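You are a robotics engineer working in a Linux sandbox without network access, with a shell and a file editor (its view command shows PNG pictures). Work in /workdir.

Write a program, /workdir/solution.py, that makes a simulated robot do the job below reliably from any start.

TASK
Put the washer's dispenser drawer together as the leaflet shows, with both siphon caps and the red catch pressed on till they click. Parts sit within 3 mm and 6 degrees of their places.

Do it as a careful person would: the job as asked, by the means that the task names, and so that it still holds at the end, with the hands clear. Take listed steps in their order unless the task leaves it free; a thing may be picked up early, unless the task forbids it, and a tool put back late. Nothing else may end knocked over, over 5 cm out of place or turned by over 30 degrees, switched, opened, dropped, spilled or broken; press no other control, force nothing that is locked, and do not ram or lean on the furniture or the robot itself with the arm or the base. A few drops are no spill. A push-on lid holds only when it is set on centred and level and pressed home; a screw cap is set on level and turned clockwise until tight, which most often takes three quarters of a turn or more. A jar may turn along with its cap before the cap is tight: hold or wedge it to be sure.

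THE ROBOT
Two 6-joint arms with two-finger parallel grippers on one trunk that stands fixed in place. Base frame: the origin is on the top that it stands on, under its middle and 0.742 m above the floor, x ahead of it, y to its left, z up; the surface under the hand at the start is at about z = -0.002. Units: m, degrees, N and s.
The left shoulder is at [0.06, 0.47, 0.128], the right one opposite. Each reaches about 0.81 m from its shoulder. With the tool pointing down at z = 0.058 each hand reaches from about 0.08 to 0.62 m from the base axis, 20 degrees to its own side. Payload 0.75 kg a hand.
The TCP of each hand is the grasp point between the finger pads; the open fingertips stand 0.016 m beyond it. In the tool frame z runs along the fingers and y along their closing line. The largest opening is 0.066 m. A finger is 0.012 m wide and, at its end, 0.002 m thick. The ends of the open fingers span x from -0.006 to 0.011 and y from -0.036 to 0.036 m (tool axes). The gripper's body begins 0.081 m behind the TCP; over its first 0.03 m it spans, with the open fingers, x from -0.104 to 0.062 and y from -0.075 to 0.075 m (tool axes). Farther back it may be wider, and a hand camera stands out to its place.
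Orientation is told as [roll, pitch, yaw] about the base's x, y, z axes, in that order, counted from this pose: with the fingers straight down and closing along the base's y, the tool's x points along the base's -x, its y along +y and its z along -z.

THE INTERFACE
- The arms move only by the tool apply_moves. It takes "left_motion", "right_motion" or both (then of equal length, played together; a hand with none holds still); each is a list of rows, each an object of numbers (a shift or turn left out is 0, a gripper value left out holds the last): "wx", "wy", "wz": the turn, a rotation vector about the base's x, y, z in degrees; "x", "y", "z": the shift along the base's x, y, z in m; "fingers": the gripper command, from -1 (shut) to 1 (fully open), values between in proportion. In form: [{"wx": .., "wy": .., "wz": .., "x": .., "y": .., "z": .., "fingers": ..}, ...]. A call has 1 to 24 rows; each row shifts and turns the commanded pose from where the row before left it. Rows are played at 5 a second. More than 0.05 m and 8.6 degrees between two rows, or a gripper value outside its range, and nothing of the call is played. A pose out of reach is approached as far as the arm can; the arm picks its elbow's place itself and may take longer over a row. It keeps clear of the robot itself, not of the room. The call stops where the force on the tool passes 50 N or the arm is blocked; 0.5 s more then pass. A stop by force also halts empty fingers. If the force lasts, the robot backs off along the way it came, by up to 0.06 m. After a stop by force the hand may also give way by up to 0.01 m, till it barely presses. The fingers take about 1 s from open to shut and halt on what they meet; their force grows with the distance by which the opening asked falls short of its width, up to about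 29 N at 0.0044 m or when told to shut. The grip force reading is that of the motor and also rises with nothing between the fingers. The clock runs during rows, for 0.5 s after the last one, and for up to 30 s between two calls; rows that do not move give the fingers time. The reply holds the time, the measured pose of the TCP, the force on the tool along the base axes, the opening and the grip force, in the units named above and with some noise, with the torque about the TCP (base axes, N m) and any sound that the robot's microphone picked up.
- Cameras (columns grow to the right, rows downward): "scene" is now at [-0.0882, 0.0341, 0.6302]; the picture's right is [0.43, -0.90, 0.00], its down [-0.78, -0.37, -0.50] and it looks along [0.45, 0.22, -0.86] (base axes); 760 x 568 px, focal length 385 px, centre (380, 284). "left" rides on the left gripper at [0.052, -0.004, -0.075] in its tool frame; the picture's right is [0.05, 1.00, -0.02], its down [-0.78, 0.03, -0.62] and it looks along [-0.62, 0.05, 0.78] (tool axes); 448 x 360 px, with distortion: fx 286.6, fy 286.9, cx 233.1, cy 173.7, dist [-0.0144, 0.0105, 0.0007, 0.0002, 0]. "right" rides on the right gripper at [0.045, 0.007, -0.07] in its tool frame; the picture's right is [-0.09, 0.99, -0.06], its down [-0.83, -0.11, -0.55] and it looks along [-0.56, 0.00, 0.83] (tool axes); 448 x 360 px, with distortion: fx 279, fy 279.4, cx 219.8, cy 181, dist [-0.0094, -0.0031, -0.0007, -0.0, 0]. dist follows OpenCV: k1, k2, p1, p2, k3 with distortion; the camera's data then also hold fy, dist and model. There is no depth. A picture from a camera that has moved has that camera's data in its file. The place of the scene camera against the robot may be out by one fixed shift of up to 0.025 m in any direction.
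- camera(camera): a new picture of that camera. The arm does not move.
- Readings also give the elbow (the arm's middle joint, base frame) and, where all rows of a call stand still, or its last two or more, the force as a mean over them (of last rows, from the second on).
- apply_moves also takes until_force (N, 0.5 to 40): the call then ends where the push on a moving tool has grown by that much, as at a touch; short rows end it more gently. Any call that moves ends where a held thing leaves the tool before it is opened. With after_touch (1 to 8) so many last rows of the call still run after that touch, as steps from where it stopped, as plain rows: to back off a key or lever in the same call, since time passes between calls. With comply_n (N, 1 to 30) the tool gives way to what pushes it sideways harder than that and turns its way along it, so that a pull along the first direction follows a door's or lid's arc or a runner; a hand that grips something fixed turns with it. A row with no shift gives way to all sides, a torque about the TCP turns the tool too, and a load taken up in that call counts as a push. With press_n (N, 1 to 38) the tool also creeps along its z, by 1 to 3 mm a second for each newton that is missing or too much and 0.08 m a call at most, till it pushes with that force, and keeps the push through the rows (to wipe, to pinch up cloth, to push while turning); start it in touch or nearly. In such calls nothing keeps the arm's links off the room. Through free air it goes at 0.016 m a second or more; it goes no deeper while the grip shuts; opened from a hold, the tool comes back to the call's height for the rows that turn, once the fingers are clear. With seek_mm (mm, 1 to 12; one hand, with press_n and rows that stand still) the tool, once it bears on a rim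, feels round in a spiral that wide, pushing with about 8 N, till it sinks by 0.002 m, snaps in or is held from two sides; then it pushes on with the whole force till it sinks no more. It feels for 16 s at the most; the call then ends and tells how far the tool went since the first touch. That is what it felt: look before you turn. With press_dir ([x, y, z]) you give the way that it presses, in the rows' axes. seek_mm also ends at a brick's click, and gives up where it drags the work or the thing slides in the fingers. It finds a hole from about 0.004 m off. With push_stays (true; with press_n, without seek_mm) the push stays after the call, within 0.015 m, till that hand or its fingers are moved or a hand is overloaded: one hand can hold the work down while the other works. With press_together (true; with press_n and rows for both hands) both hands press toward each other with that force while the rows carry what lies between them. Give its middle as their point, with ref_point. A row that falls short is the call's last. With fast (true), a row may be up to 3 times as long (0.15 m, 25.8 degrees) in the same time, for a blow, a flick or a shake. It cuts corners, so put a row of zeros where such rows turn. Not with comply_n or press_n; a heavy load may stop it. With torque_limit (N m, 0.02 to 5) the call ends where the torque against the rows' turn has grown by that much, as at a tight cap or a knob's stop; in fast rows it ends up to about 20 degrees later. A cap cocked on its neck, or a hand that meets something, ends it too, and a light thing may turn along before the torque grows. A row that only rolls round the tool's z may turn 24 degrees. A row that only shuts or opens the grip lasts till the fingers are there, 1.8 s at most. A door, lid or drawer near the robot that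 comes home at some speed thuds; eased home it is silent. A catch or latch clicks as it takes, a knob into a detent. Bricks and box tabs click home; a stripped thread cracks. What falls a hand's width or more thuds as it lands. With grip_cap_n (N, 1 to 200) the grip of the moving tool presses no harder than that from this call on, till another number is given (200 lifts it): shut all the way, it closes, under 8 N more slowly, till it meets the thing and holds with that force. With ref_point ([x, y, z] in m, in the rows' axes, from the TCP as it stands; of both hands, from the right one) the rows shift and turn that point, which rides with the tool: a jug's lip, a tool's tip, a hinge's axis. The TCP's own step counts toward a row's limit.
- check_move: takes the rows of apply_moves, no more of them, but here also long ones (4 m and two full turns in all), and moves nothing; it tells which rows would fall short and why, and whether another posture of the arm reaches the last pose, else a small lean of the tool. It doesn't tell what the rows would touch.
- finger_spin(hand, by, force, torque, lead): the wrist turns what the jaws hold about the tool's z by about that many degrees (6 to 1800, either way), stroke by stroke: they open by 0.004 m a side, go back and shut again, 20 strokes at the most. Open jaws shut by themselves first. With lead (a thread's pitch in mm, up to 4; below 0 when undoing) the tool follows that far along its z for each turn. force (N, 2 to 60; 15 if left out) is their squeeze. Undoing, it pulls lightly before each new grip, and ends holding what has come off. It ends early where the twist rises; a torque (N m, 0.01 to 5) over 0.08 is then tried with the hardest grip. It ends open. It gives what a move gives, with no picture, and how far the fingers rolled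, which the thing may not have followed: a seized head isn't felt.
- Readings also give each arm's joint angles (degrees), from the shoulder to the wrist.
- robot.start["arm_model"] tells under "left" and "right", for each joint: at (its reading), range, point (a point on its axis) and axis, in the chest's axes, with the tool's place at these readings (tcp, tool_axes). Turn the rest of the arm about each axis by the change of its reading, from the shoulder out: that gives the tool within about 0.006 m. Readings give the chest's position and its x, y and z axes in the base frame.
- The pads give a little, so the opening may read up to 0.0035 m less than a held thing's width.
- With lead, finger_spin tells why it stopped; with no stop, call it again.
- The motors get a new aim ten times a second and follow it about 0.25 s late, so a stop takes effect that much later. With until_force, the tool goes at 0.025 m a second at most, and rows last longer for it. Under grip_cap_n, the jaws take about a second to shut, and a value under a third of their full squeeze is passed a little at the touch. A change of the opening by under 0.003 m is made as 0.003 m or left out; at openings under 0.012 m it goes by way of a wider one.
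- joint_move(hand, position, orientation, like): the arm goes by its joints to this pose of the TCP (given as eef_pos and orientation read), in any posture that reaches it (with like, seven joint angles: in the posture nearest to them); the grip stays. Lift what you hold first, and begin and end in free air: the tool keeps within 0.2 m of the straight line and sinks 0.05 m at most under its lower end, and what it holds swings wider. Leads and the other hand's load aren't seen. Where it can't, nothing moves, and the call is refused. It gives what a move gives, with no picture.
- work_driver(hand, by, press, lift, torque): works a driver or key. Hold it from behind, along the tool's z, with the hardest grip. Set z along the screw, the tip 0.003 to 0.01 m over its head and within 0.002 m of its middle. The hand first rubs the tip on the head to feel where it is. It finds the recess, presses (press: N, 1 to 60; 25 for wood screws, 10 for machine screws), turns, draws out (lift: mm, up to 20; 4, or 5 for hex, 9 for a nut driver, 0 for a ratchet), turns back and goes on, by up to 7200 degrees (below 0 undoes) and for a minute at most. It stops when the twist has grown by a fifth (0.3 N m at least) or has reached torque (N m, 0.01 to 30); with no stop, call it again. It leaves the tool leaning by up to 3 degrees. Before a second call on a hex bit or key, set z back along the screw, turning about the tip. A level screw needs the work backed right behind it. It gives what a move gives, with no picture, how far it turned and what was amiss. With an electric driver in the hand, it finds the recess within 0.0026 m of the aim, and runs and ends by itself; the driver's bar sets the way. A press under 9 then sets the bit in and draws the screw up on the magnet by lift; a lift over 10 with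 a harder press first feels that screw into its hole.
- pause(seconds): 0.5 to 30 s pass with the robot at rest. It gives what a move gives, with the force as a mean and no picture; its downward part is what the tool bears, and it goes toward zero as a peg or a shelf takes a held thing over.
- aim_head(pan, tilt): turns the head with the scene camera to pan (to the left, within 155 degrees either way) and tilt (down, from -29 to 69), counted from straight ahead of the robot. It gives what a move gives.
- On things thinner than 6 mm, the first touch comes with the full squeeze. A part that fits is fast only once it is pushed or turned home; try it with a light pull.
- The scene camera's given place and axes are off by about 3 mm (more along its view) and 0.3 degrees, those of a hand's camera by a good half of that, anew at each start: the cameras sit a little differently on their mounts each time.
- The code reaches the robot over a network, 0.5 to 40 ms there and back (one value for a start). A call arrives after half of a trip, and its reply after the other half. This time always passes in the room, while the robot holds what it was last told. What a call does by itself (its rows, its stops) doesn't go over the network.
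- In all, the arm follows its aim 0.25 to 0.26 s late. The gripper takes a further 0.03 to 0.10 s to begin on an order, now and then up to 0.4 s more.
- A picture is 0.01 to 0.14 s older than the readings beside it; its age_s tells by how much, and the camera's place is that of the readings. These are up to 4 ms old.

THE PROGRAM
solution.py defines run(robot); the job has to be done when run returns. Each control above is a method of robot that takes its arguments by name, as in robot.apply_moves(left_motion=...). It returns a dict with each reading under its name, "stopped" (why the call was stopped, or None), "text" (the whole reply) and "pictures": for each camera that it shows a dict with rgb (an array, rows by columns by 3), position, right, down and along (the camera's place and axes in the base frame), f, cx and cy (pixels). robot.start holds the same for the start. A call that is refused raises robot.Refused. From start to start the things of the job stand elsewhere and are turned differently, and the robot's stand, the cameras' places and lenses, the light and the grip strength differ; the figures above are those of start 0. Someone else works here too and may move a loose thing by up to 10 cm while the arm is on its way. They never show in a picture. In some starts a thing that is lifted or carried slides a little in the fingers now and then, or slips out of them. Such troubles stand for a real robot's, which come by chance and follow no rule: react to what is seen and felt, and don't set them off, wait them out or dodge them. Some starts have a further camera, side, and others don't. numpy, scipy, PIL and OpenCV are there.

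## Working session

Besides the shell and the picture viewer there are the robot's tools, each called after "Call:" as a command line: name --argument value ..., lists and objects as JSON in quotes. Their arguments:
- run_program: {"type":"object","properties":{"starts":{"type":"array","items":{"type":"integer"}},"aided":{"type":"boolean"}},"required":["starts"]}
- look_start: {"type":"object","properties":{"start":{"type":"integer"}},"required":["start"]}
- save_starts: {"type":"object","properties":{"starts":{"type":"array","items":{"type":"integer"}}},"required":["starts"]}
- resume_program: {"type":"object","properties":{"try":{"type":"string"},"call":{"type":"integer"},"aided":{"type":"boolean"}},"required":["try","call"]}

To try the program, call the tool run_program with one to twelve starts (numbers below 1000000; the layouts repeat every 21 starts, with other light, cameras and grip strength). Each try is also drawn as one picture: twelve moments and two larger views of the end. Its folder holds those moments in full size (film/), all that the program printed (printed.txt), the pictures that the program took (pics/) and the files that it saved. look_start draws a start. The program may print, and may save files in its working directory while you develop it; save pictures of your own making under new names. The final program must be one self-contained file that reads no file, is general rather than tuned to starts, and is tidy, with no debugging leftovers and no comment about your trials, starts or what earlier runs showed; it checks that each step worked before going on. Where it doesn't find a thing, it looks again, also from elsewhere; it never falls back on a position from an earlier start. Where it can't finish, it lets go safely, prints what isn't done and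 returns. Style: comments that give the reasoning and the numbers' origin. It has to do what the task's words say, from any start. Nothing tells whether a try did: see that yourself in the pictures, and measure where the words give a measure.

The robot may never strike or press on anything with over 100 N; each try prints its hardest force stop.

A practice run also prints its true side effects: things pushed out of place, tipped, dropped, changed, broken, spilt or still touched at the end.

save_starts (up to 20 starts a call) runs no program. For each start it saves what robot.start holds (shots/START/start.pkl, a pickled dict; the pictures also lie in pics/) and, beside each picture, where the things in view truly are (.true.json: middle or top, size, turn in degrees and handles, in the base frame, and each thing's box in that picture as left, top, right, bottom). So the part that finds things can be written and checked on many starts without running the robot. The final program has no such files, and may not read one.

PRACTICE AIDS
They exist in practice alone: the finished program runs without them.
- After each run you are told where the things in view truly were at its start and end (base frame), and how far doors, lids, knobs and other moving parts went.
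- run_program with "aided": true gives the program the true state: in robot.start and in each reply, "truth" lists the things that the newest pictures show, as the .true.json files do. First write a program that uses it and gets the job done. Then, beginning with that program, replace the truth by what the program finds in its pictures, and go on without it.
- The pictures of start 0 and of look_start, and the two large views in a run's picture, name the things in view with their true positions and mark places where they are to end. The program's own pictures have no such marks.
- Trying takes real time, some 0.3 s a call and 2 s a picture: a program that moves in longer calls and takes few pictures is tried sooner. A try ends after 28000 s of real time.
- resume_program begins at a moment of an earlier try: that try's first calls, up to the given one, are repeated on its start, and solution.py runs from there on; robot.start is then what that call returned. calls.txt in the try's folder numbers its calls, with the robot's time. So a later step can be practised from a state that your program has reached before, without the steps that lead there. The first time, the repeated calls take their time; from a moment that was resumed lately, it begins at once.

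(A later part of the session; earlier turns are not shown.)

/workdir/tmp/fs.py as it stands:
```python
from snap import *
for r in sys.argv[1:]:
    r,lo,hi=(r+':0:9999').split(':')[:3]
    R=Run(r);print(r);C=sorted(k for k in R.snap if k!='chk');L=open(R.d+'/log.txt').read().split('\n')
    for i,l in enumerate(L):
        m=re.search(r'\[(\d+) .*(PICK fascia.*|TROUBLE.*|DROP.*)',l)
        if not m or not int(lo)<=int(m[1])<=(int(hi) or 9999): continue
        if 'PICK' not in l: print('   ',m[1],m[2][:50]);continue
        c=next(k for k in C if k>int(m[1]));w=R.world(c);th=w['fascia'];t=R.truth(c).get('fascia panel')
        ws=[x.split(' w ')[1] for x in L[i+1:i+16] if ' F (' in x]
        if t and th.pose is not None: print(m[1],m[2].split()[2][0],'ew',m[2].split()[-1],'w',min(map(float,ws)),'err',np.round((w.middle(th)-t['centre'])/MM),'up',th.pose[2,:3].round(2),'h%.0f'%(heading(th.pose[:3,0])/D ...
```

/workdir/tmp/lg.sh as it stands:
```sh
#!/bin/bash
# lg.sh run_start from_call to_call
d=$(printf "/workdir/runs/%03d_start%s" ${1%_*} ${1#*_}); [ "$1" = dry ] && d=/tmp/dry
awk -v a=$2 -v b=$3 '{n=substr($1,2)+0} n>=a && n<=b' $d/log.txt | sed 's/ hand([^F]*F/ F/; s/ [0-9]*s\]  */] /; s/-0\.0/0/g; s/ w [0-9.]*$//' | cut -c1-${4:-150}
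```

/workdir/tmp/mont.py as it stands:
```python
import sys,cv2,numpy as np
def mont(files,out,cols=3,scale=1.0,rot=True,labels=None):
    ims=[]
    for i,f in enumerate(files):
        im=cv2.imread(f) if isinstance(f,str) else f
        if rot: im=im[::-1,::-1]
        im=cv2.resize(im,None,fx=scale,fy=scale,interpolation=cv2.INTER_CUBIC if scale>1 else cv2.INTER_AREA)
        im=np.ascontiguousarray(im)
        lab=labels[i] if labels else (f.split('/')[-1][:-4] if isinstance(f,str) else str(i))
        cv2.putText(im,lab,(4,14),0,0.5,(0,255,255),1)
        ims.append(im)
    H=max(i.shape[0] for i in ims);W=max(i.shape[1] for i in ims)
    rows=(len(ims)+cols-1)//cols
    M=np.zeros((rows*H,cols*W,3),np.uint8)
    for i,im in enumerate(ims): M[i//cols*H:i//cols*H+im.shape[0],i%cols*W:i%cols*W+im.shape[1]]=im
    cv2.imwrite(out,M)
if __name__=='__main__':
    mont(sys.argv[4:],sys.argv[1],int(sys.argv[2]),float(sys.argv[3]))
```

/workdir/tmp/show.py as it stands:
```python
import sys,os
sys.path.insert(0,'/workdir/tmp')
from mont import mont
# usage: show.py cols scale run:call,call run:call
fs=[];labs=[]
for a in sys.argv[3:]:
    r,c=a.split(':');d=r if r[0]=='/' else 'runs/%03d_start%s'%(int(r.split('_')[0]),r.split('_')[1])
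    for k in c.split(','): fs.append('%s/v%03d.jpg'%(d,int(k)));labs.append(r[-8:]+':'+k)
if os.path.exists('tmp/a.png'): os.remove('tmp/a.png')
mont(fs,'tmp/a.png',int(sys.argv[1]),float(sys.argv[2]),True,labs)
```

```bash
cd /workdir && tmp/lg.sh 22_20 295 315 170; python tmp/show.py 2 0.9 22_20:301,303
```

```text
[295] look l drawer 0.89/874/15 sI 0.92/865/0 bI 0.81/412/4 gate 0.73/89/2 catch 0.92/88/0 
[295] STEP softener insert (-0.6 -0.8 0.8)(-0.3 -0.1 -0.1)
[295] STEP bleach cap 
[295] INSPECT bleach cap 5.4
[298] look l drawer 0.83/232/2 bC 0.82/260/2 
[298] PICK bleach cap left lean 45 at (413.7 91.8 2.2) lead 5.4 s 1.073 table -9.3 expect
[300] (-20.8 1.4 -69.2)(-0.2 0.7 -0.1) F (1.4 -1.4 1.9)
[301] (0.1 0.5 -43.8)(-0.3 0.8 -0.2) F (0.5 -2.1 2.6)
[302] (0.5 0.6 -43.6)(-0.3 0.8 0) F (-0.1 -0.6 2.0)
[303] look l drawer 0.70/469/7 MISSED ['bleach cap']
[303] TROUBLE the bleach cap isn't where it was
[303] STEP bleach cap 
[303] INSPECT bleach cap 5.4
[308] look l drawer 0.78/122/3 block 0.85/114/1 bC 0.87/253/1 
[308] PICK bleach cap left lean 45 at (413.6 91.7 2.1) lead 5.4 s 1.073 table -9.4 expect
[310] (-19.3 1.4 -67.5)(0.0 0.2 -0.3) F (-0.3 0.0 3.2)
[311] (0 0.7 -45.2)(-0.3 0.0 0) F (1.1 -2.0 2.9)
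[312] (0 0.7 -45.2)(-0.3 0.0 0) F (0.0 -1.2 2.8)
[313] look l drawer 0.69/470/4 MISSED ['bleach cap']
[313] TROUBLE the bleach cap isn't where it was
[313] STEP bleach cap 
[313] INSPECT bleach cap 5.4[ WARN:0@0.009] global loadsave.cpp:275 findDecoder imread_('runs/022_start20/v301.jpg'): can't open/read file: check file path/integrity
Traceback (most recent call last):
  File "/workdir/tmp/show.py", line 10, in <module>
    mont(fs,'tmp/a.png',int(sys.argv[1]),float(sys.argv[2]),True,labs)
    ~~~~^^^^^^^^^^^^^^^^^^^^^^^^^^^^^^^^^^^^^^^^^^^^^^^^^^^^^^^^^^^^^^
  File "/workdir/tmp/mont.py", line 6, in mont
    if rot: im=im[::-1,::-1]
               ~~^^^^^^^^^^^
TypeError: 'NoneType' object is not subscriptable
```

View /workdir/tmp/a.png

```text
The path /workdir/tmp/a.png does not exist. Please provide a valid path.
```

```bash
cd /workdir && python tmp/show.py 2 0.9 22_20:298,303
```

```text
(no output)
```

View /workdir/tmp/a.png

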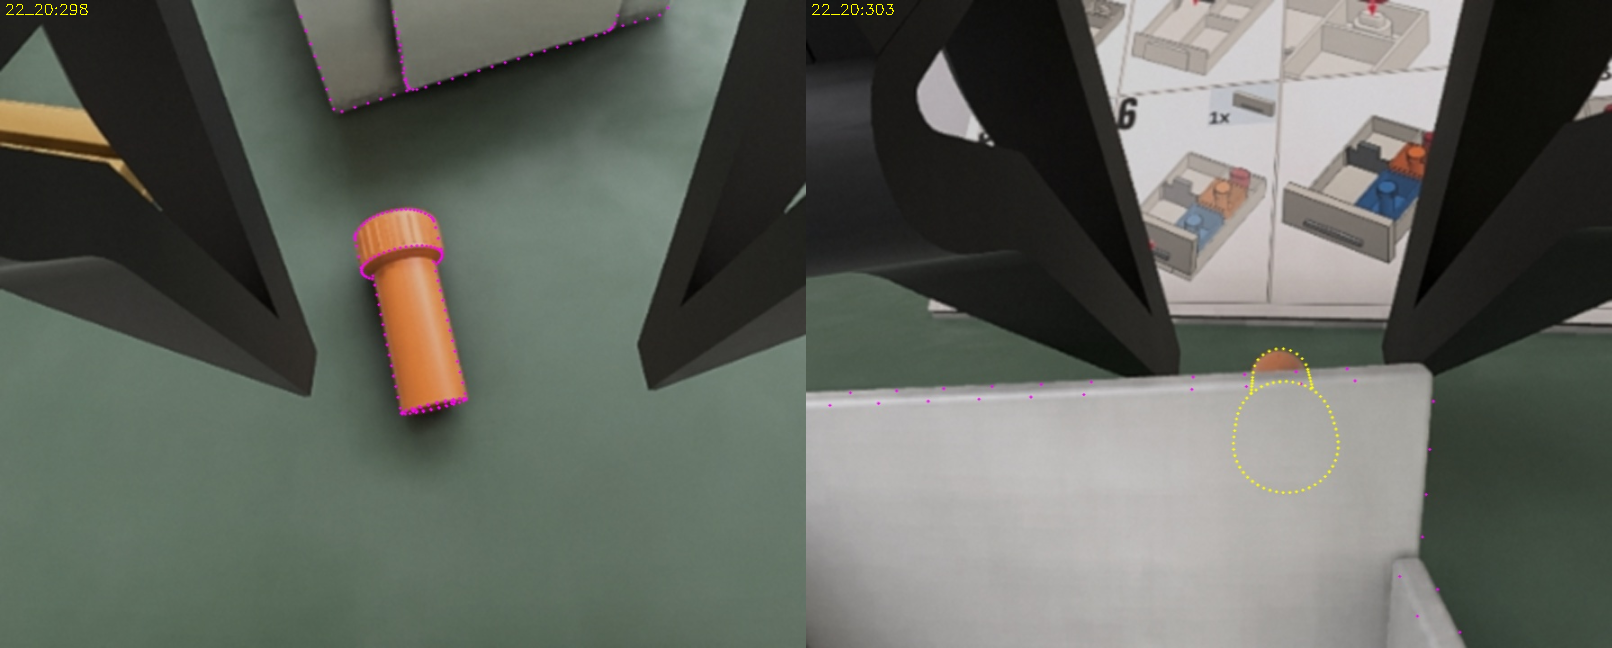

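```bash
cd /workdir && cat src/d_picture.py; grep -n "def hides\|def blocks" -A22 src/b_shape.py
```

```text
# ----------------------------------------------------------------------------------------
# Pictures, and fitting a model's edges to them
# ----------------------------------------------------------------------------------------

def pixels_at(image, uv):
    """Bilinear look-up; uv has the shape (rows, columns, 2)."""
    return cv2.remap(image, uv.astype(np.float32), None, cv2.INTER_LINEAR,
                     borderMode=cv2.BORDER_CONSTANT)


class Picture:
    def __init__(self, data):
        self.rgb = data["rgb"]
        self.size = np.array(self.rgb.shape[1::-1])
        self.focal = np.array([data["f"], data.get("fy", data["f"])])
        self.centre = np.array([data["cx"], data["cy"]])
        self.lens = np.array(data.get("dist", np.zeros(5)), float)
        axes = np.c_[data["right"], data["down"], data["along"]]
        self.told = pose(Rotation.from_matrix(axes).as_matrix(), data["position"])
        self.hidden = np.zeros(self.rgb.shape[:2], np.uint8)
        self._slopes = {}

    def project(self, points):
        """Pixels of points given in the camera's frame (OpenCV's lens model)."""
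        xy = np.clip(points[..., :2] / np.maximum(points[..., 2:], 2 * MM), -30, 30)
        x, y = xy[..., 0], xy[..., 1]
        r2 = np.minimum(x * x + y * y, 1.6)
        k1, k2, p1, p2, k3 = self.lens
        radial = 1 + r2 * (k1 + r2 * (k2 + r2 * k3))
        bent = np.stack([x * radial + 2 * p1 * x * y + p2 * (r2 + 2 * x * x),
                         y * radial + 2 * p2 * x * y + p1 * (r2 + 2 * y * y)], -1)
        return bent * self.focal + self.centre

    def rays(self, uv):
        uv = np.asarray(uv, float)
        points = np.concatenate([(uv - self.centre) / self.focal, np.ones(uv.shape[:-1] + (1,))], -1)
        for _ in range(3):
            points[..., :2] += (uv - self.project(points)) / self.focal
        return unit(points)

    def hide(self, corners, margin):
        """Mark what a convex solid (corners in the camera's frame) covers."""
        outline = cv2.convexHull(self.project(corners).round().astype(np.int32))
        cv2.fillConvexPoly(self.hidden, outline, 1)
        cv2.polylines(self.hidden, [outline], True, 1, 2 * margin)

    def shows(self, uv, border=3):
        within = np.all((uv > border) & (uv < self.size - 1 - border), -1)
        at = np.clip(uv, 0, self.size - 1).round().astype(int)
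        return within & (self.hidden[at[..., 1], at[..., 0]] == 0)

    def slopes(self, blur):
        """Colour gradients in units of a step's height, relative to the local brightness."""
        if blur not in self._slopes:
            image = self.rgb.astype(np.float32)
            smooth = cv2.GaussianBlur(image, (0, 0), blur)
            level = cv2.blur(cv2.dilate(smooth.max(2), np.ones((9, 9))), (41, 41)) + 40
            gain = (2.5 * math.hypot(blur, 1.2) / 8 / level * (self.hidden == 0))[..., None]
            self._slopes[blur] = [cv2.Sobel(smooth, cv2.CV_32F, dx, 1 - dx) * gain for dx in (1, 0)]
        return self._slopes[blur]


BRIGHTER = np.array([0.33, 0.33, 0.33])


class Outline:
    """The edges of a model that a picture should show, the model being at T in the camera's frame.

    `others` are (model, pose, depth) of things that spoil an edge if they lie on its line of
    sight within `depth` times its distance. The normals point from an edge's marked side (the
    part, or its lit top face) to the other side.
    """

    def __init__(self, picture, model, scale, T, others=(), thin=1):
        shape = model.shape
        eye = inverse(T)[:3, 3] / scale
        sight = eye - shape.points
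        facing = np.einsum("nkj,nj->nk", shape.normals, unit(sight))
        front = facing > 0
        index = np.flatnonzero((front[:, 0] != front[:, 1]) | (shape.sharp & front[:, 0]))[::thin]
        far = np.linalg.norm(sight[index], axis=1)
        index = index[~shape.blocks(shape.points[index], unit(sight[index]), far)]
        points = apply(T, shape.points[index] * scale)
        seen = picture.shows(picture.project(points)) & (points[:, 2] > 20 * MM)
        for other, U, depth in others:
            local = apply(inverse(U), points[seen] * depth) / scale
            way = inverse(U)[:3, 3] / scale - local
            seen[seen] = ~other.shape.blocks(local, unit(way), np.linalg.norm(way, axis=1))
        self.share = shape.length[index[seen]].sum() / max(shape.length[index].sum(), 1e-9)
        self.index = index = index[seen]
        self.points, points = shape.points[index] * scale, points[seen]
        self.uv = picture.project(points)

        def drawn(way):
            return (picture.project(points + way @ T[:3, :3].T * 1e-5) - self.uv) * 1e5

        along = drawn(shape.along[index])
        self.length = np.linalg.norm(along, axis=1) * shape.length[index] * scale * thin
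        self.normal = unit(along[:, ::-1] * [1, -1])
        u, v = shape.normals[index, 0], shape.normals[index, 1]
        contour = front[index, 0] != front[index, 1]
        beyond = shape.points[index] + unit(u + v) * 0.3 * MM
        self.rim = contour & ~shape.blocks(beyond, -unit(sight[index]), np.full(len(index), 1.0))
        top = (shape.normals[index, :, 2] > 0.9) & (facing[index] > 0.1)
        self.lit = ~self.rim & top.any(1) & (model.lit > 0)
        outward = np.where(contour[:, None], u + v, np.where(top[:, :1], v, u))
        self.normal *= np.where(np.sum(drawn(outward) * self.normal, 1) < 0, -1, 1)[:, None]
        # Other creases and steps show only faintly, and either way round.
        self.weight = self.length * np.where(self.rim, 1.0, np.where(self.lit, model.lit, model.faint))
        self.paints, self.picture = model.paints, picture

    def response(self, uv, blur):
        """How well the picture at uv (samples x trials x 2) shows each sample's edge."""
        dx, dy = (pixels_at(slope, uv) for slope in self.picture.slopes(blur))
        normal = self.normal.astype(np.float32)
        fall = -(dx * normal[:, None, :1] + dy * normal[:, None, 1:])
        result = fall @ BRIGHTER.astype(np.float32)
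        faint = ~self.rim & ~self.lit
        result[faint] = np.abs(result[faint])
        result[self.rim] = (fall[self.rim] @ self.paints.T).max(2)
        return np.maximum(result, 0)

    def best_shift(self, reach, blur=2.0):
        """The shift within `reach` pixels that lays the outline best on the picture's edges."""
        steps = np.arange(-(reach // 2.5), reach // 2.5 + 1) * 2.5
        shifts = np.array([(a, b) for a in steps for b in steps if math.hypot(a, b) <= reach])
        strength = self.response(self.uv[:, None] + shifts, blur)
        score = self.weight @ (strength / (strength + 0.15)) / self.weight.sum()
        score *= 1 - 0.15 * np.sum(shifts ** 2, 1) / reach ** 2
        return shifts[score.argmax()], score.max()

    def matches(self, reach, blur):
        """Offset along each normal to the likeliest edge, and that edge's strength."""
        steps = np.arange(-reach - 1, reach + 1.01, 0.5)
        r = self.response(self.uv[:, None] + self.normal[:, None] * steps[:, None], blur)
        before, here, after = r[:, :-4], r[:, 2:-2], r[:, 4:]
        peak = (here >= r[:, 1:-3]) & (here > r[:, 3:-1])
        merit = peak * here / (here + 0.25) * np.exp(-(steps[2:-2] / reach) ** 2)
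        n, k = np.arange(len(r)), merit.argmax(1)
        bend = np.minimum(before[n, k] - 2 * here[n, k] + after[n, k], -1e-6)
        offset = steps[k + 2] + np.clip((before[n, k] - after[n, k]) / (2 * bend), -0.5, 0.5)
        return offset, here[n, k] * peak[n, k]


class Fit:
    """A model's pose in the camera's frame, found by pulling its edges onto the picture's.

    `spread` is the covariance of the guess (shift, turn; camera's axes). Afterwards `support`
    is the part of the outline that lies on edges, `evidence` its length in pixels, and
    `information` and `pull` are the picture's normal equations at `pose`.
    """

    NOISE = 0.35     # pixels, for each STRETCH pixels of edge: neighbours err alike
    STRETCH = 20.0

    def __init__(self, picture, model, scale, guess, spread, others=(), start=None,
                 reaches=(7, 5, 3, 2, 2)):
        self.pose = guess if start is None else start
        self.support = self.evidence = self.share = 0.0
        stiffness = np.linalg.inv(spread)
        for reach in reaches:
            outline = Outline(picture, model, scale, self.pose, others, 2 if reach > 4 else 1)
            if len(outline.uv) < 8:
                self.support = self.evidence = 0.0
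                return
            offset, strength = outline.matches(reach, 1.3 if reach > 4 else 0.7)
            aims = outline.uv + outline.normal * offset[:, None]
            clear = strength ** 2 / (strength ** 2 + 0.06 ** 2)
            for width in (reach, reach / 2, reach / 3, reach / 3):
                points = apply(self.pose, outline.points)
                miss = np.sum((aims - picture.project(points)) * outline.normal, 1)
                side = outline.normal * picture.focal / points[:, 2:]
                move = np.c_[side, -np.sum(side * points[:, :2], 1) / points[:, 2]]
                J = np.c_[move, np.cross(points - self.pose[:3, 3], move)]
                slack = 0.4 + width + 0.25 * MM * picture.focal[0] / points[:, 2]
                agree = clear / (1 + (miss / slack) ** 2) ** 2
                w = outline.weight * agree / (self.STRETCH * self.NOISE ** 2)
                self.information, pull = J.T @ (J * w[:, None]), J.T @ (w * miss)
                step = np.linalg.solve(self.information + stiffness,
                                       pull + stiffness @ difference(guess, self.pose))
                self.pose, self.pull = nudged(self.pose, step), pull - self.information @ step
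        self.outline, self.aims, self.agree = outline, aims, agree
        self.evidence, self.share = outline.weight @ agree, outline.share
        self.support = self.evidence / outline.weight.sum()
        away = difference(self.pose, guess)
        self.surprise = away @ stiffness @ away


def search_fit(picture, model, scale, guess, spread, others=()):
    """A fit from a guess that may be many pixels off: slide the whole outline first."""
    middle = apply(guess, model.shape.middle * scale)
    lever = np.c_[np.eye(3), -cross_matrix(middle - guess[:3, 3])]
    to_pixels = picture.focal[:, None] / middle[2] * np.c_[np.eye(2), -middle[:2] / middle[2]] @ lever
    scatter = to_pixels @ spread @ to_pixels.T
    reach = min(3 * math.sqrt(np.linalg.eigvalsh(scatter)[1]), 60)
    start = guess
    if reach > 5:
        outline = Outline(picture, model, scale, guess, others, 2)
        if len(outline.uv) >= 8:
            shift = outline.best_shift(reach)[0]
            start = nudged(guess, spread @ to_pixels.T @ np.linalg.solve(scatter + np.eye(2), shift))
    return Fit(picture, model, scale, guess, spread, others, start)
108:    def blocks(self, origins, ways, lengths):
109-        """Which rays run through more than a graze of material."""
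110-        result = np.zeros(len(origins), bool)
111-        for planes in self.solids:
112-            enter, leave = ray_span(planes[0], origins, ways)
113-            enter, leave = np.maximum(enter, 0), np.minimum(leave, lengths)
114-            hit = np.flatnonzero(leave - enter > 0.2 * MM)
115-            enter, leave = enter[hit], leave[hit]
116-            depth = leave - enter
117-            for hollow in planes[1:] if len(hit) else ():
118-                a, b = ray_span(hollow, origins[hit], ways[hit])
119-                depth -= np.maximum(np.minimum(b, leave) - np.maximum(a, enter), 0)
120-            result[hit[depth > 0.2 * MM]] = True
121-        return result
```

```bash
cd /workdir && cat src/i_plan.py
```

```text
# ----------------------------------------------------------------------------------------
# The leaflet's steps, and choosing a hand and a grip for each
# ----------------------------------------------------------------------------------------

class Grip:
    """The pads pinch `width` mm at `point` of a part. They close along the y axis of `frame`, a
    rotation of the part's axes; the hand leans by `lean` degrees about that line, camera side up."""

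    def __init__(self, point, width, frame, lean, cost, deeper):
        self.point, self.width, self.cost = np.array(point) * MM, width * MM, cost
        self.rotation = frame @ FINGERS_DOWN @ turn_y(lean * DEG)
        self.pad = PAD - [0, 0, deeper * MM]

    def tool(self, scale, back=0.0):
        """The tool's pose in the part's frame, with `back` still to go."""
        return pose(self.rotation, self.point * scale - self.rotation @ (self.pad + back * UP))

    def as_held(self, held):
        """This grip as it has turned out, with the part at `held` in the tool's frame."""
        grip = copy.copy(self)
        grip.rotation, grip.point, grip.pad = held[:3, :3].T, np.zeros(3), held[:3, 3]
        return grip

    def opening(self, scale, spare):
        return min(OPEN, self.width * scale + spare)


class Scoop(Grip):
    """On its back the fascia rests on its guides, with 7 mm of air under its top edge. One
    fingertip of the open hand slides in there, as flat as the finger rail lets the hand lie. It
    lifts that edge till the fascia slopes as the fingers do, and only then the jaws shut."""

    SLOPE, EDGE, HEEL = 40 * DEG, np.array([0, 5.6, 67]) * MM, np.array([0, 12.8, 0]) * MM
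    SPARE = 22 * MM

    def tool(self, scale, back=0.0):
        square = shifted(super().tool(scale), -self.EDGE * scale - [0, self.SPARE / 2, 0])
        return pose(turn_x(self.SLOPE), self.EDGE * scale + back * turn_x(20 * DEG) @ UP) @ square

    def opening(self, scale, spare):
        return super().opening(scale, self.SPARE if spare == PICK_SPARE else spare)


# Leans with their costs. A part that stands is taken from above, leaning only for reach. One
# that lies has to turn by a right angle: about half of it at the table and half at its seat.
FROM_ABOVE = [(0, 0), (12, 0.3), (-12, 0.3), (24, 1), (-24, 1.2), (34, 2)]
ASLANT = [(40, 0), (45, 0.2), (35, 0.2), (-45, 2), (-50, 2)]
# These only serve to move or turn a part on the table.
CROSSWISE = [(90, 0), (-90, 0), (70, 1), (-70, 1), (110, 1), (-110, 1), (135, 2), (-135, 2)]
ALONG_X, ALONG_Y, ALONG_Z = turn_z(90 * DEG), np.eye(3), turn_x(-90 * DEG)


def grips(point, width, frames, leans, cost=0.0, deeper=0.0):
    return [Grip(point, width, frame, lean, cost + extra, deeper) for frame in frames for lean, extra in leans]


class Step:
    """A part and its seat on its `ground`, the height over the seat at which it meets the rim, and
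    how closely it has to be placed there along each axis (all in mm). A part that the hand's own
    camera sees badly is `watched` by the other hand's. One that `sidles` comes down that far
    beside its seat and feels its way in from there."""

    def __init__(self, name, ground, seat, mouth, play, all_grips, clicks=False, watched=False, sidles=(0, 0, 0)):
        self.name, self.ground, self.grips, self.clicks, self.watched = name, ground, all_grips, clicks, watched
        self.seat, self.mouth, self.play, self.sidles = (np.array(v) * MM for v in (seat, mouth, play, sidles))


# Each grip is as deep as the walls round the seat let the fingertips go. The gate is taken
# across its tab: the jaws then centre it where its slot is tightest, and the camera sees its face.
GATE_GRIPS = (grips((0, 0, 42), 28, [ALONG_X], [(-12, 0), (-24, 0.2), (0, 1), (-34, 1.6), (12, 3), (24, 4), (34, 5)])
              + grips((0, 0, 42), 8, [ALONG_Y], FROM_ABOVE, 5)
              + grips((0, 0, 43), 28, [ALONG_X], ASLANT + CROSSWISE, 3, deeper=-4))
CATCH_GRIPS = (grips((0, 0, 12), 28, [ALONG_X], ASLANT + FROM_ABOVE + CROSSWISE, deeper=-0.5)
               + grips((0, 0, 11), 22, [ALONG_Z, ALONG_Z @ REVERSED], FROM_ABOVE, 2))
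INSERT_GRIPS = (grips((0, 0, 39.5), 52.4, [ALONG_X], FROM_ABOVE)
                + grips((0, 0, 42), 52.4, [ALONG_X], FROM_ABOVE, 0.5)
                + grips((0, 0, 41), 52.4, [ALONG_X], ASLANT + CROSSWISE, 3))
BLEACH_GRIPS = INSERT_GRIPS + grips((0, 24.6, 39), 3.2, [ALONG_Y, REVERSED], FROM_ABOVE + ASLANT, 6)
SOFTENER_GRIPS = INSERT_GRIPS + grips((0, 39.6, 39), 3.2, [ALONG_Y, REVERSED], FROM_ABOVE + ASLANT, 6)
CAP_GRIPS = (grips((0, 0, 48), 23, [ALONG_Y], ASLANT + FROM_ABOVE, deeper=2.5)
             + grips((0, 0, 29), 18, [ALONG_Y], CROSSWISE, deeper=2)
             + grips((0, 0, 27), 54, [ALONG_Z, ALONG_Z @ REVERSED], [(0, 0)], 4))
FASCIA_GRIPS = grips((0, -1.35, 58.5), 13.9, [ALONG_Y, REVERSED], FROM_ABOVE)
# A fascia that has fallen over is stood up by its top edge or, if it lies on its face, by a guide.
# Where no hand can do that, it is first moved by its handle, a guide or the bridge between those.
RAISING_GRIPS = [Scoop((0, -1.35, 64.2 + abs(lean) / 11), 13.9, frame, lean, abs(lean) / 6, 0)
                 for frame in (ALONG_Y, REVERSED) for lean in (0, 10, -10)]
RAISING_GRIPS += [Grip((x, 12.5, 34), 13.3, frame, lean, 0, 0) for x in (-37.3, 37.3)
                  for frame, lean in ((ALONG_X, 45), (ALONG_X @ REVERSED, -45))]
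FLAT_HOLDS = [((0, -13.2, 20), 8, ALONG_Z.T), ((0, 10.7, 47.7), 5.5, ALONG_Z),
              ((-37.3, 10.7, 28), 13.3, ALONG_Z @ ALONG_X), ((37.3, 10.7, 28), 13.3, ALONG_Z @ ALONG_X)]
FLAT_GRIPS = [Grip(point, width, frame @ side, lean, cost + abs(point[0]) / 10, -abs(lean) / 15)
              for point, width, frame in FLAT_HOLDS for side in (ALONG_Y, REVERSED) for lean, cost in FROM_ABOVE]
DRAWER_GRIPS = (grips((-62.5, -15, 29), 3, [ALONG_X, ALONG_X @ REVERSED], FROM_ABOVE)
                + grips((-28, 92, 29), 3, [ALONG_Y, REVERSED], FROM_ABOVE, 0.5))

STEPS = [
    Step("gate", "drawer", (-28.5, 23.5, 4), 32, (0.5, 0.7, 9), GATE_GRIPS, watched=True),
    Step("catch", "drawer", (34, 75.5, 30.5), 11, (0.7, 0.7, 9), CATCH_GRIPS, clicks=True),
    Step("bleach insert", "drawer", (34, 30.5, 4), 32, (0.9, 0.9, 9), BLEACH_GRIPS),
    Step("softener insert", "drawer", (34, -41.5, 4), 52, (0.9, 0.9, 9), SOFTENER_GRIPS),
    Step("bleach cap", "bleach insert", (0, 0, 8), 28, (0.8, 0.8, 9), CAP_GRIPS, clicks=True, watched=True),
    Step("softener cap", "softener insert", (0, 0, 8), 28, (0.8, 0.8, 9), CAP_GRIPS, clicks=True, watched=True),
    # The fascia's guides drop between a plate and the taller front wall, with 0.6 mm to spare.
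    Step("fascia", "drawer", (0, -99.8, 3), 48, (0.5, 1.2, 2), FASCIA_GRIPS, watched=True, sidles=(0, -2, 0)),
]
SLIDE = Step("drawer", None, (0, 0, 0), 0, 0, DRAWER_GRIPS)

# An arm takes a part, turned by `twin`, with a grip. `goal` is the twin of the part to put on
# its seat or, for a stop on the way, its pose on the table; there is none for standing it up.
Carry = collections.namedtuple("Carry", "arm grip twin goal is_stop")

PICK_SPARE, DROP_SPARE = 16 * MM, 8 * MM  # how much wider than the part the jaws open
STOP_COST = 5


def raising(world, grip, T):
    """The poses of a fascia that lay at T, and of the tool, from the jaws' shutting till it stands."""
    if isinstance(grip, Scoop):
        heel = grip.HEEL * world.scale
        T = T @ pose(turn_x(grip.SLOPE), heel) @ pose(None, -heel)
    middle, facing = apply(T, FASCIA.shape.middle * world.scale), turn_z(heading(T[:3, 0]))
    for tilt in np.linspace(math.atan2(T[2, 1], T[2, 2]), 0, 7):
        U = FASCIA.resting(facing @ turn_x(tilt), middle, world.table, world.scale)
        yield U, U @ Grip.tool(grip, world.scale)


class Planner:
    def __init__(self, world, step, without=()):
        self.world, self.step, self.thing = world, step, world[step.name]
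        self.space = Space(world, [self.thing, *without])

    def has_room(self, T, margin=12 * MM):
        points = apply(T, self.thing.model.shape.points * self.world.scale)
        return self.space.heights(points, margin).max() < self.world.table + MM

    def cost(self, arm, poses, opening, play=math.inf):
        """The cost of passing through these tool poses, if they have to be met within `play`."""
        cost = max(arm.strain(arm.joints_for(T)) for T in poses)
        if cost < math.inf:
            # With the elbow bent by less than 70 degrees, the arm begins to move in jerks.
            cost += 0.2 * MM / play * max(70 - arm.joints_for(poses[1])[2] / DEG, 0)
            points = hand_points(arm, opening)
            tips = points[:, 2] > -15 * MM
            for T in poses:
                placed = apply(T, points)
                if self.space.gap(placed[tips], 0) < 0.5 * MM or self.space.gap(placed[~tips], 4 * MM) < 4 * MM:
                    return math.inf
                cost += 0.7 * (self.space.gap(placed[tips], 4 * MM) < 0.5 * MM)
                cost += 0.7 * (self.space.gap(placed[~tips], 16 * MM) < 8 * MM)
        return cost

    def options(self, T, picking, rise, among=None, play=math.inf):
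        """For each (arm, grip) that works on the part at T: its cost and the part's best twin."""
        scale, result = self.world.scale, {}
        for arm, grip in among or itertools.product(self.world.arms, self.step.grips):
            opening = grip.opening(scale, PICK_SPARE if picking else DROP_SPARE)
            for twin in self.thing.model.twins:
                tool = T @ twin @ grip.tool(scale)
                if (abs(tool[2, 1]) < 0.14 or self.thing.model is FASCIA) and tool[2, 2] < -0.45:
                    poses = [tool, shifted(tool, rise * UP)] + [T @ twin @ grip.tool(scale, 0.045)] * picking
                    cost = self.cost(arm, poses, opening, play) + grip.cost / 2
                    if cost < result.get((arm, grip), [math.inf])[0]:
                        result[arm, grip] = cost, twin
        return result

    def endings(self, seat, among=None):
        return self.options(seat, False, self.step.mouth + 0.025, among, self.step.play.min())

    def stops(self, arms, places=20):
        """Poses, with their costs, in which the part could rest within easy reach of these arms."""
        world, model = self.world, self.thing.model
        room = cv2.distanceTransform(np.uint8(self.space.top < world.table + MM), cv2.DIST_L2, 5) * CELL
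        room -= np.sort(model.shape.high - model.shape.low)[0] / 2
        cost = 8 * np.maximum(0.06 - room, 0) + 100 * ((room < 0.014) | (MAP_XY[..., 0] < 0.08))
        cost += 2 * np.linalg.norm(MAP_XY - world.middle(self.thing)[:2], axis=2)
        for arm in world.arms:
            reach = np.linalg.norm(MAP_XY - arm.chain.shoulder[:2], axis=2)
            cost += 100 * (reach < 0.2) + 40 * (reach - 0.36) ** 2 * (arm in arms)
        for _ in range(places):
            at = np.unravel_index(cost.argmin(), cost.shape)
            for rank, rest in enumerate(model.rests if cost[at] < 100 else ()):
                for yaw in range(0, 360 // len(model.twins) if abs(rest[2, 2]) > 0.9 else 360, 30):
                    T = model.resting(turn_z(yaw * DEG) @ rest, MAP_XY[at], world.table, world.scale)
                    if self.has_room(T):
                        yield cost[at] + rank, T
            cost[np.linalg.norm(MAP_XY - MAP_XY[at], axis=2) < 0.035] = 100

    def plan(self, seat, held=None, direct=True):
        """The cheapest next carry towards the seat, for a part at rest or already `held` in a grip.

        A stop on the table lets the other hand take over, or the same one with another grip.
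        """
        thing = self.thing
        picks = {(thing.holder, held): (0, None)} if held else self.options(thing.pose, True, 0.035)
        if not picks:
            return self.plan_raising() if thing.model is FASCIA else None
        least, best = math.inf, None
        for key, (cost, twin) in self.endings(seat, picks).items() if direct else ():
            if picks[key][0] + cost < least:
                least, best = picks[key][0] + cost, Carry(*key, picks[key][1], twin, False)
        ends = self.endings(seat) if least > STOP_COST else {}
        if not ends:
            return best
        first, last = (min(choice, key=lambda key: choice[key][0]) for choice in (picks, ends))
        for stop_cost, stop in self.stops({first[0], last[0]}):
            if STOP_COST + stop_cost + picks[first][0] + ends[last][0] < least:
                drops = self.options(stop, False, 0.035, picks)
                again = self.options(stop, True, 0.035, ends) if drops else {}
                if again:
                    key = min(drops, key=lambda key: picks[key][0] + drops[key][0])
                    cost = STOP_COST + stop_cost + picks[key][0] + drops[key][0] \
                        + min(again[other][0] + ends[other][0] for other in again)
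                    if cost < least:
                        least, best = cost, Carry(*key, picks[key][1], stop @ drops[key][1], True)
        return best

    def plan_raising(self):
        """For a fascia that lies: a grip that stands it up, or a carry to where there is one."""
        world, here = self.world, self.thing.pose

        def best_at(T):
            result = (math.inf, None)
            for arm, grip in itertools.product(world.arms, RAISING_GRIPS):
                if isinstance(grip, Scoop) == (T[2, 1] < 0):
                    tools = [T @ grip.tool(world.scale, back) for back in (0.045, 0)]
                    tools += [tool for _, tool in raising(world, grip, T)]
                    cost = grip.cost + self.cost(arm, tools, grip.opening(world.scale, PICK_SPARE))
                    if cost < result[0] and np.abs(np.diff([*map(arm.joints_for, tools)], axis=0)).max() < 45 * DEG:
                        result = cost, Carry(arm, grip, np.eye(4), None, False)
            return result

        least, best = best_at(here) if world.lies_flat(self.thing) else (math.inf, None)
        picks = self.options(here, True, 0.035, list(itertools.product(world.arms, FLAT_GRIPS)))
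        first = min(picks, key=lambda key: picks[key][0], default=None)
        for stop_cost, stop in self.stops({first[0]}, 60) if picks else ():
            if STOP_COST + stop_cost + picks[first][0] < least:
                drops = self.options(stop, False, 0.035, picks)
                if drops:
                    key = min(drops, key=lambda key: picks[key][0] + drops[key][0])
                    cost = STOP_COST + stop_cost + picks[key][0] + drops[key][0] + best_at(stop)[0]
                    if cost < least:
                        least, best = cost, Carry(*key, np.eye(4), stop, True)
        return best

    def plan_set_down(self, held):
        """Any carry that leaves the held part at rest on the table."""
        key = (self.thing.holder, held)
        for _, stop in self.stops({key[0]}):
            for _, twin in self.options(stop, False, 0.035, [key]).values():
                return Carry(*key, None, stop @ twin, True)
        return None


def plan_slide(world, step, seat, home):
    """Where a seat is hard to reach: a slide of the drawer that makes it much easier.

    The drawer stays within 35 mm and 20 degrees of `home`, so it still counts as in its place.
    """
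    drawer = world["drawer"]
    placer, mover = (Planner(world, each, world.load_of(drawer)) for each in (step, SLIDE))

    def effort(T):
        return min([cost for cost, _ in placer.endings(T @ inverse(drawer.pose) @ seat).values()] + [math.inf])

    least, best = effort(drawer.pose) - 4, None
    picks = mover.options(drawer.pose, True, 0.035) if least > 0 else {}
    for way, yaw in itertools.product(range(0, 360, 30), (0, -10, 10, -20, 20)) if picks else ():
        T = nudged(home, np.r_[turn_z(way * DEG)[0] * 0.035, 0, 0, yaw * DEG])
        cost = effort(T) + abs(yaw) / 50 if mover.has_room(T) else math.inf
        for key, (extra, _) in mover.options(T, False, 0.035, picks).items() if cost < least else ():
            if cost + (picks[key][0] + extra) / 2 < least:
                least, best = cost + (picks[key][0] + extra) / 2, Carry(*key, np.eye(4), T, True)
    return best
```

```bash
cd /workdir/tmp && export OMP_NUM_THREADS=1 OPENBLAS_NUM_THREADS=1; python fs.py 22_22; grep -n "fascia" ../runs/022_start22/log.txt | cut -c1-170 | head -40
```

```text
22_22
    150 TROUBLE the catch lies otherwise than planned
507 r ew 12.9 w 11.9 err [-3. -1.  0.] up [-0.   -0.01  1.  ] h88 lead 2.2 true [0.212, -0.337, 0.027] 89.0 0
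531 l ew 12.9 w 29.0 err [-2.  0.  2.] up [-0.    0.01  1.  ] h31 lead 3.3 true [0.13, -0.012, 0.027] 31.0 0
    534 TROUBLE the fascia isn't where it was
537 l ew 12.9 w 29.0 err [-2.  0.  1.] up [0.   0.01 1.  ] h30 lead 3.3 true [0.13, -0.012, 0.027] 31.0 0
    540 TROUBLE the fascia isn't where it was
543 l ew 12.9 w 18.5 err [-2.  0.  1.] up [0. 0. 1.] h30 lead 3.3 true [0.13, -0.012, 0.027] 31.0 0
    555 TROUBLE the grip on the fascia missed
573 l ew 12.9 w 18.5 err [-1.  0.  0.] up [ 0. -0.  1.] h30 lead 2.0 true [0.129, -0.012, 0.027] 31.0 0
    585 TROUBLE the grip on the fascia missed
602 l ew 12.9 w 18.5 err [-1.  1.  0.] up [ 0. -0.  1.] h31 lead 1.9 true [0.129, -0.013, 0.027] 31.0 0
    614 TROUBLE the grip on the fascia missed
631 l ew 12.9 w 18.5 err [-1.  0.  0.] up [ 0. -0.  1.] h31 lead 1.9 true [0.129, -0.013, 0.027] 31.0 0
    643 TROUBLE the grip on the fascia missed
651 l ew 12.9 w 18.5 err [-2.  1.  0.] up [0.   0.01 1.  ] h31 lead 1.3 true [0.13, -0.013, 0.027] 31.0 0
    663 TROUBLE the grip on the fascia missed
680 l ew 12.9 w 18.5 err [-1.  0.  0.] up [ 0. -0.  1.] h31 lead 1.9 true [0.129, -0.013, 0.027] 31.0 0
    692 TROUBLE the grip on the fascia missed
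700 l ew 12.9 w 18.5 err [-3.  1. -0.] up [0.   0.01 1.  ] h30 lead 1.5 true [0.13, -0.013, 0.027] 31.0 0
    712 TROUBLE the grip on the fascia missed
729 l ew 12.9 w 19.1 err [-2. -0.  0.] up [ 0. -0.  1.] h31 lead 1.8 true [0.13, -0.013, 0.027] 31.0 0
    741 TROUBLE the grip on the fascia missed
749 l ew 12.9 w 18.5 err [-3.  1.  0.] up [0. 0. 1.] h31 lead 1.3 true [0.13, -0.014, 0.027] 31.0 0
    761 TROUBLE the grip on the fascia missed
778 l ew 12.9 w 18.5 err [-2.  1.  0.] up [ 0. -0.  1.] h31 lead 1.9 true [0.13, -0.014, 0.027] 31.0 0
    790 TROUBLE the grip on the fascia missed
807 l ew 12.9 w 18.5 err [-2.  0.  0.] up [ 0. -0.  1.] h31 lead 1.9 true [0.13, -0.014, 0.027] 31.0 0
    819 TROUBLE the grip on the fascia missed
836 l ew 12.9 w 18.5 err [-2.  0.  0.] up [ 0. -0.  1.] h31 lead 2.0 true [0.13, -0.014, 0.027] 31.0 0
    848 TROUBLE the grip on the fascia missed
865 l ew 12.9 w 18.5 err [-2.  0.  0.] up [ 0. -0.  1.] h31 lead 1.9 true [0.13, -0.014, 0.027] 31.0 0
    877 TROUBLE the grip on the fascia missed
894 l ew 12.9 w 18.8 err [-2. -0.  0.] up [ 0. -0.  1.] h31 lead 1.9 true [0.13, -0.014, 0.027] 31.0 0
    906 TROUBLE the grip on the fascia missed
917 l ew 12.9 w 18.5 err [-5. -0. -0.] up [0.01 0.01 1.  ] h30 lead 1.5 true [0.13, -0.014, 0.027] 31.0 0
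    929 TROUBLE the grip on the fascia missed
946 l ew 12.9 w 18.5 err [-2.  1.  0.] up [ 0. -0.  1.] h31 lead 1.8 true [0.13, -0.015, 0.027] 32.0 0
    958 TROUBLE the grip on the fascia missed
975 l ew 12.9 w 18.8 err [-2.  0. -0.] up [ 0. -0.  1.] h31 lead 1.9 true [0.13, -0.015, 0.027] 32.0 0
    987 TROUBLE the grip on the fascia missed
1004 l ew 12.9 w 19.1 err [-2.  0. -0.] up [ 0. -0.  1.] h31 lead 1.8 true [0.13, -0.015, 0.027] 32.0 0
    1016 TROUBLE the grip on the fascia missed
1024 l ew 12.9 w 18.5 err [-2.  1.  0.] up [-0.  0.  1.] h31 lead 1.5 true [0.13, -0.016, 0.027] 31.0 0
    1036 TROUBLE the grip on the fascia missed
1053 l ew 12.9 w 18.5 err [-2. -0. -0.] up [ 0. -0.  1.] h31 lead 2.0 true [0.131, -0.016, 0.027] 32.0 0
    1065 TROUBLE the grip on the fascia missed
1082 l ew 12.9 w 18.5 err [-2.  1. -0.] up [ 0. -0.  1.] h31 lead 1.8 true [0.131, -0.017, 0.027] 32.0 0
    1094 TROUBLE the grip on the fascia missed
1111 l ew 12.9 w 18.5 err [-2.  0. -0.] up [ 0. -0.  1.] h31 lead 1.8 true [0.131, -0.017, 0.027] 32.0 0
    1123 TROUBLE the grip on the fascia missed
1141 l ew 12.9 w 18.5 err [-2. -0. -0.] up [ 0. -0.  1.] h31 lead 1.8 true [0.131, -0.017, 0.027] 32.0 0
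    1153 TROUBLE the grip on the fascia missed
12:[34 45s] found fascia None
24:[38 63s] found fascia (208.9 -336.0 28.9) up 1.00 lead 1.1 n 1
25:[38 63s] INSPECT fascia 1.1
26:[40 65s]   look r fascia 0.83/480/0 
28:[42 68s]   look r drawer 0.90/172/3 fascia 0.92/92/0 block 0.86/512/1 gate 0.72/147/1 
160:[185 313s]   look l catch 0.91/158/1 drawer 0.70/327/2 fascia 0.64/36/1 block 0.79/55/0 gate 0.85/57/0 
492:[506 727s] STEP fascia 
493:[507 733s] PICK fascia right lean 0 at (208.9 -337.6 27.4) lead 2.2 s 0.928 table -4.7 expect w 12.9
496:[510 739s]   look r drawer 0.77/149/7 fascia 0.77/444/16 block 0.68/199/1 
498:[512 741s]   look r drawer 0.85/91/2 fascia 0.86/600/3 block 0.69/204/1 
505:[519 749s]   look r fascia 0.78/363/0 drawer 0.90/66/0 block 0.72/209/1 
506:[519 749s] LOWER fascia to (127.9 -11.8 -4.7) mouth 0.0
508:[521 755s]   look r fascia 0.90/301/2 drawer 0.67/161/0 sI 0.76/139/0 block 0.89/348/3 gate 0.74/41/0 sC 0.62/43/0 
515:[529 765s]   look r drawer 0.73/337/0 fascia 0.89/575/0 sI 0.80/215/0 bI 0.89/64/0 block 0.88/337/3 gate 0.72/103/0 sC 0.74/72/0 
516:[529 765s] STEP fascia 
517:[531 771s] PICK fascia left lean 24 at (127.7 -11.7 28.5) lead 3.3 s 0.927 table -4.6 expect w 12.9
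520:[534 777s]   look l drawer 0.93/402/0 block 0.81/212/4 gate 0.56/93/1 MISSED ['fascia']
521:[534 777s] TROUBLE the fascia isn't where it was
522:[534 777s] STEP fascia 
523:[534 777s] INSPECT fascia 3.3
524:[537 781s]   look l drawer 0.82/387/1 fascia 0.87/505/10 bI 0.81/39/0 block 0.76/301/1 gate 0.55/77/0 
525:[537 781s] PICK fascia left lean 24 at (127.8 -11.6 28.1) lead 3.3 s 0.927 table -4.6 expect w 12.9
528:[540 785s]   look l drawer 0.93/401/0 block 0.80/222/3 gate 0.54/95/1 MISSED ['fascia']
529:[540 785s] TROUBLE the fascia isn't where it was
530:[540 785s] STEP fascia 
531:[540 785s] INSPECT fascia 3.3
532:[543 790s]   look l drawer 0.83/420/0 fascia 0.87/505/3 bI 0.80/39/0 block 0.78/309/0 gate 0.56/76/0 
533:[543 790s] PICK fascia left lean 24 at (127.8 -11.6 28.0) lead 3.3 s 0.927 table -4.6 expect w 12.9
536:[546 794s]   look l drawer 0.93/401/0 fascia 0.92/595/18 block 0.79/221/3 gate 0.52/91/0 
538:[548 796s]   look l drawer 0.93/376/0 fascia 0.77/648/14 block 0.82/118/1 gate 0.74/65/0 
546:[555 805s] TROUBLE the grip on the fascia missed
547:[555 805s] STEP fascia 
548:[555 805s] INSPECT fascia 0.0
549:[559 813s]   look l drawer 0.81/331/1 block 0.73/246/1 gate 0.80/87/1 MISSED ['fascia']
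550:[563 824s]   look r drawer 0.87/195/1 block 0.89/346/0 MISSED ['fascia']
551:[565 828s]   look r drawer 0.91/298/3 block 0.86/375/2 gate 0.73/75/3 MISSED ['fascia']
552:[568 835s]   look r drawer 0.83/523/1 sI 0.90/36/0 bI 0.88/110/0 block 0.81/259/2 gate 0.71/125/10 bC 0.60/26/0 MISSED ['fascia']
553:[568 835s]   lose fascia
555:[570 838s] found fascia (127.9 -12.0 27.3) up 1.00 lead 1.3 n 1
556:[570 838s] INSPECT fascia 1.3
```

```bash
cd /workdir && tmp/lg.sh 22_22 543 556 170; python tmp/show.py 3 0.65 22_22:534,537,546,548,559,563
```

```text
[543] look l drawer 0.83/420/0 fascia 0.87/505/3 bI 0.80/39/0 block 0.78/309/0 gate 0.56/76/0 
[543] PICK fascia left lean 24 at (127.8 -11.6 28.0) lead 3.3 s 0.927 table -4.6 expect
[544] (-1.1 0.2 -44.6)(0.1 0.0 0.0) F (2.7 -9.2 -0.2)
[545] (-1.1 0.2 -44.6)(0.1 0.0 -0.2) F (2.4 -6.2 -2.3)
[546] look l drawer 0.93/401/0 fascia 0.92/595/18 block 0.79/221/3 gate 0.52/91/0 
[547] (-0.5 -0.1 -25.3)(0.1 0 0.1) F (-1.6 6.6 0.6)
[548] look l drawer 0.93/376/0 fascia 0.77/648/14 block 0.82/118/1 gate 0.74/65/0 
[549] (0.2 0.1 -16.7)(0.2 0.2 0.1) F (-2.4 8.0 -0.3)
[550] (-0.1 0.6 -7.8)(-0.1 0 0.0) F (0.5 -1.7 2.1)
[551] (0.4 0.5 -2.6)(0.0 0 0.1) F (-0.3 -0.9 2.1)
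[552] (-0.1 -0.8 -0.4)(0.2 0 0) F (0.7 -0.7 1.9)
[553] (-0.2 -0.6 1.0)(0.0 0.1 -0.1) F (0.5 -3.0 3.6)
[554] (-0.3 -0.5 1.1)(0.0 0.1 -0.1) F (1.2 -2.9 1.3)
[555] (-0.1 0.4 -39.8)(0.1 0.1 -0.3) F (0.1 -0.4 -4.4)
[555] TROUBLE the grip on the fascia missed
[555] STEP fascia 
[555] INSPECT fascia 0.0
```

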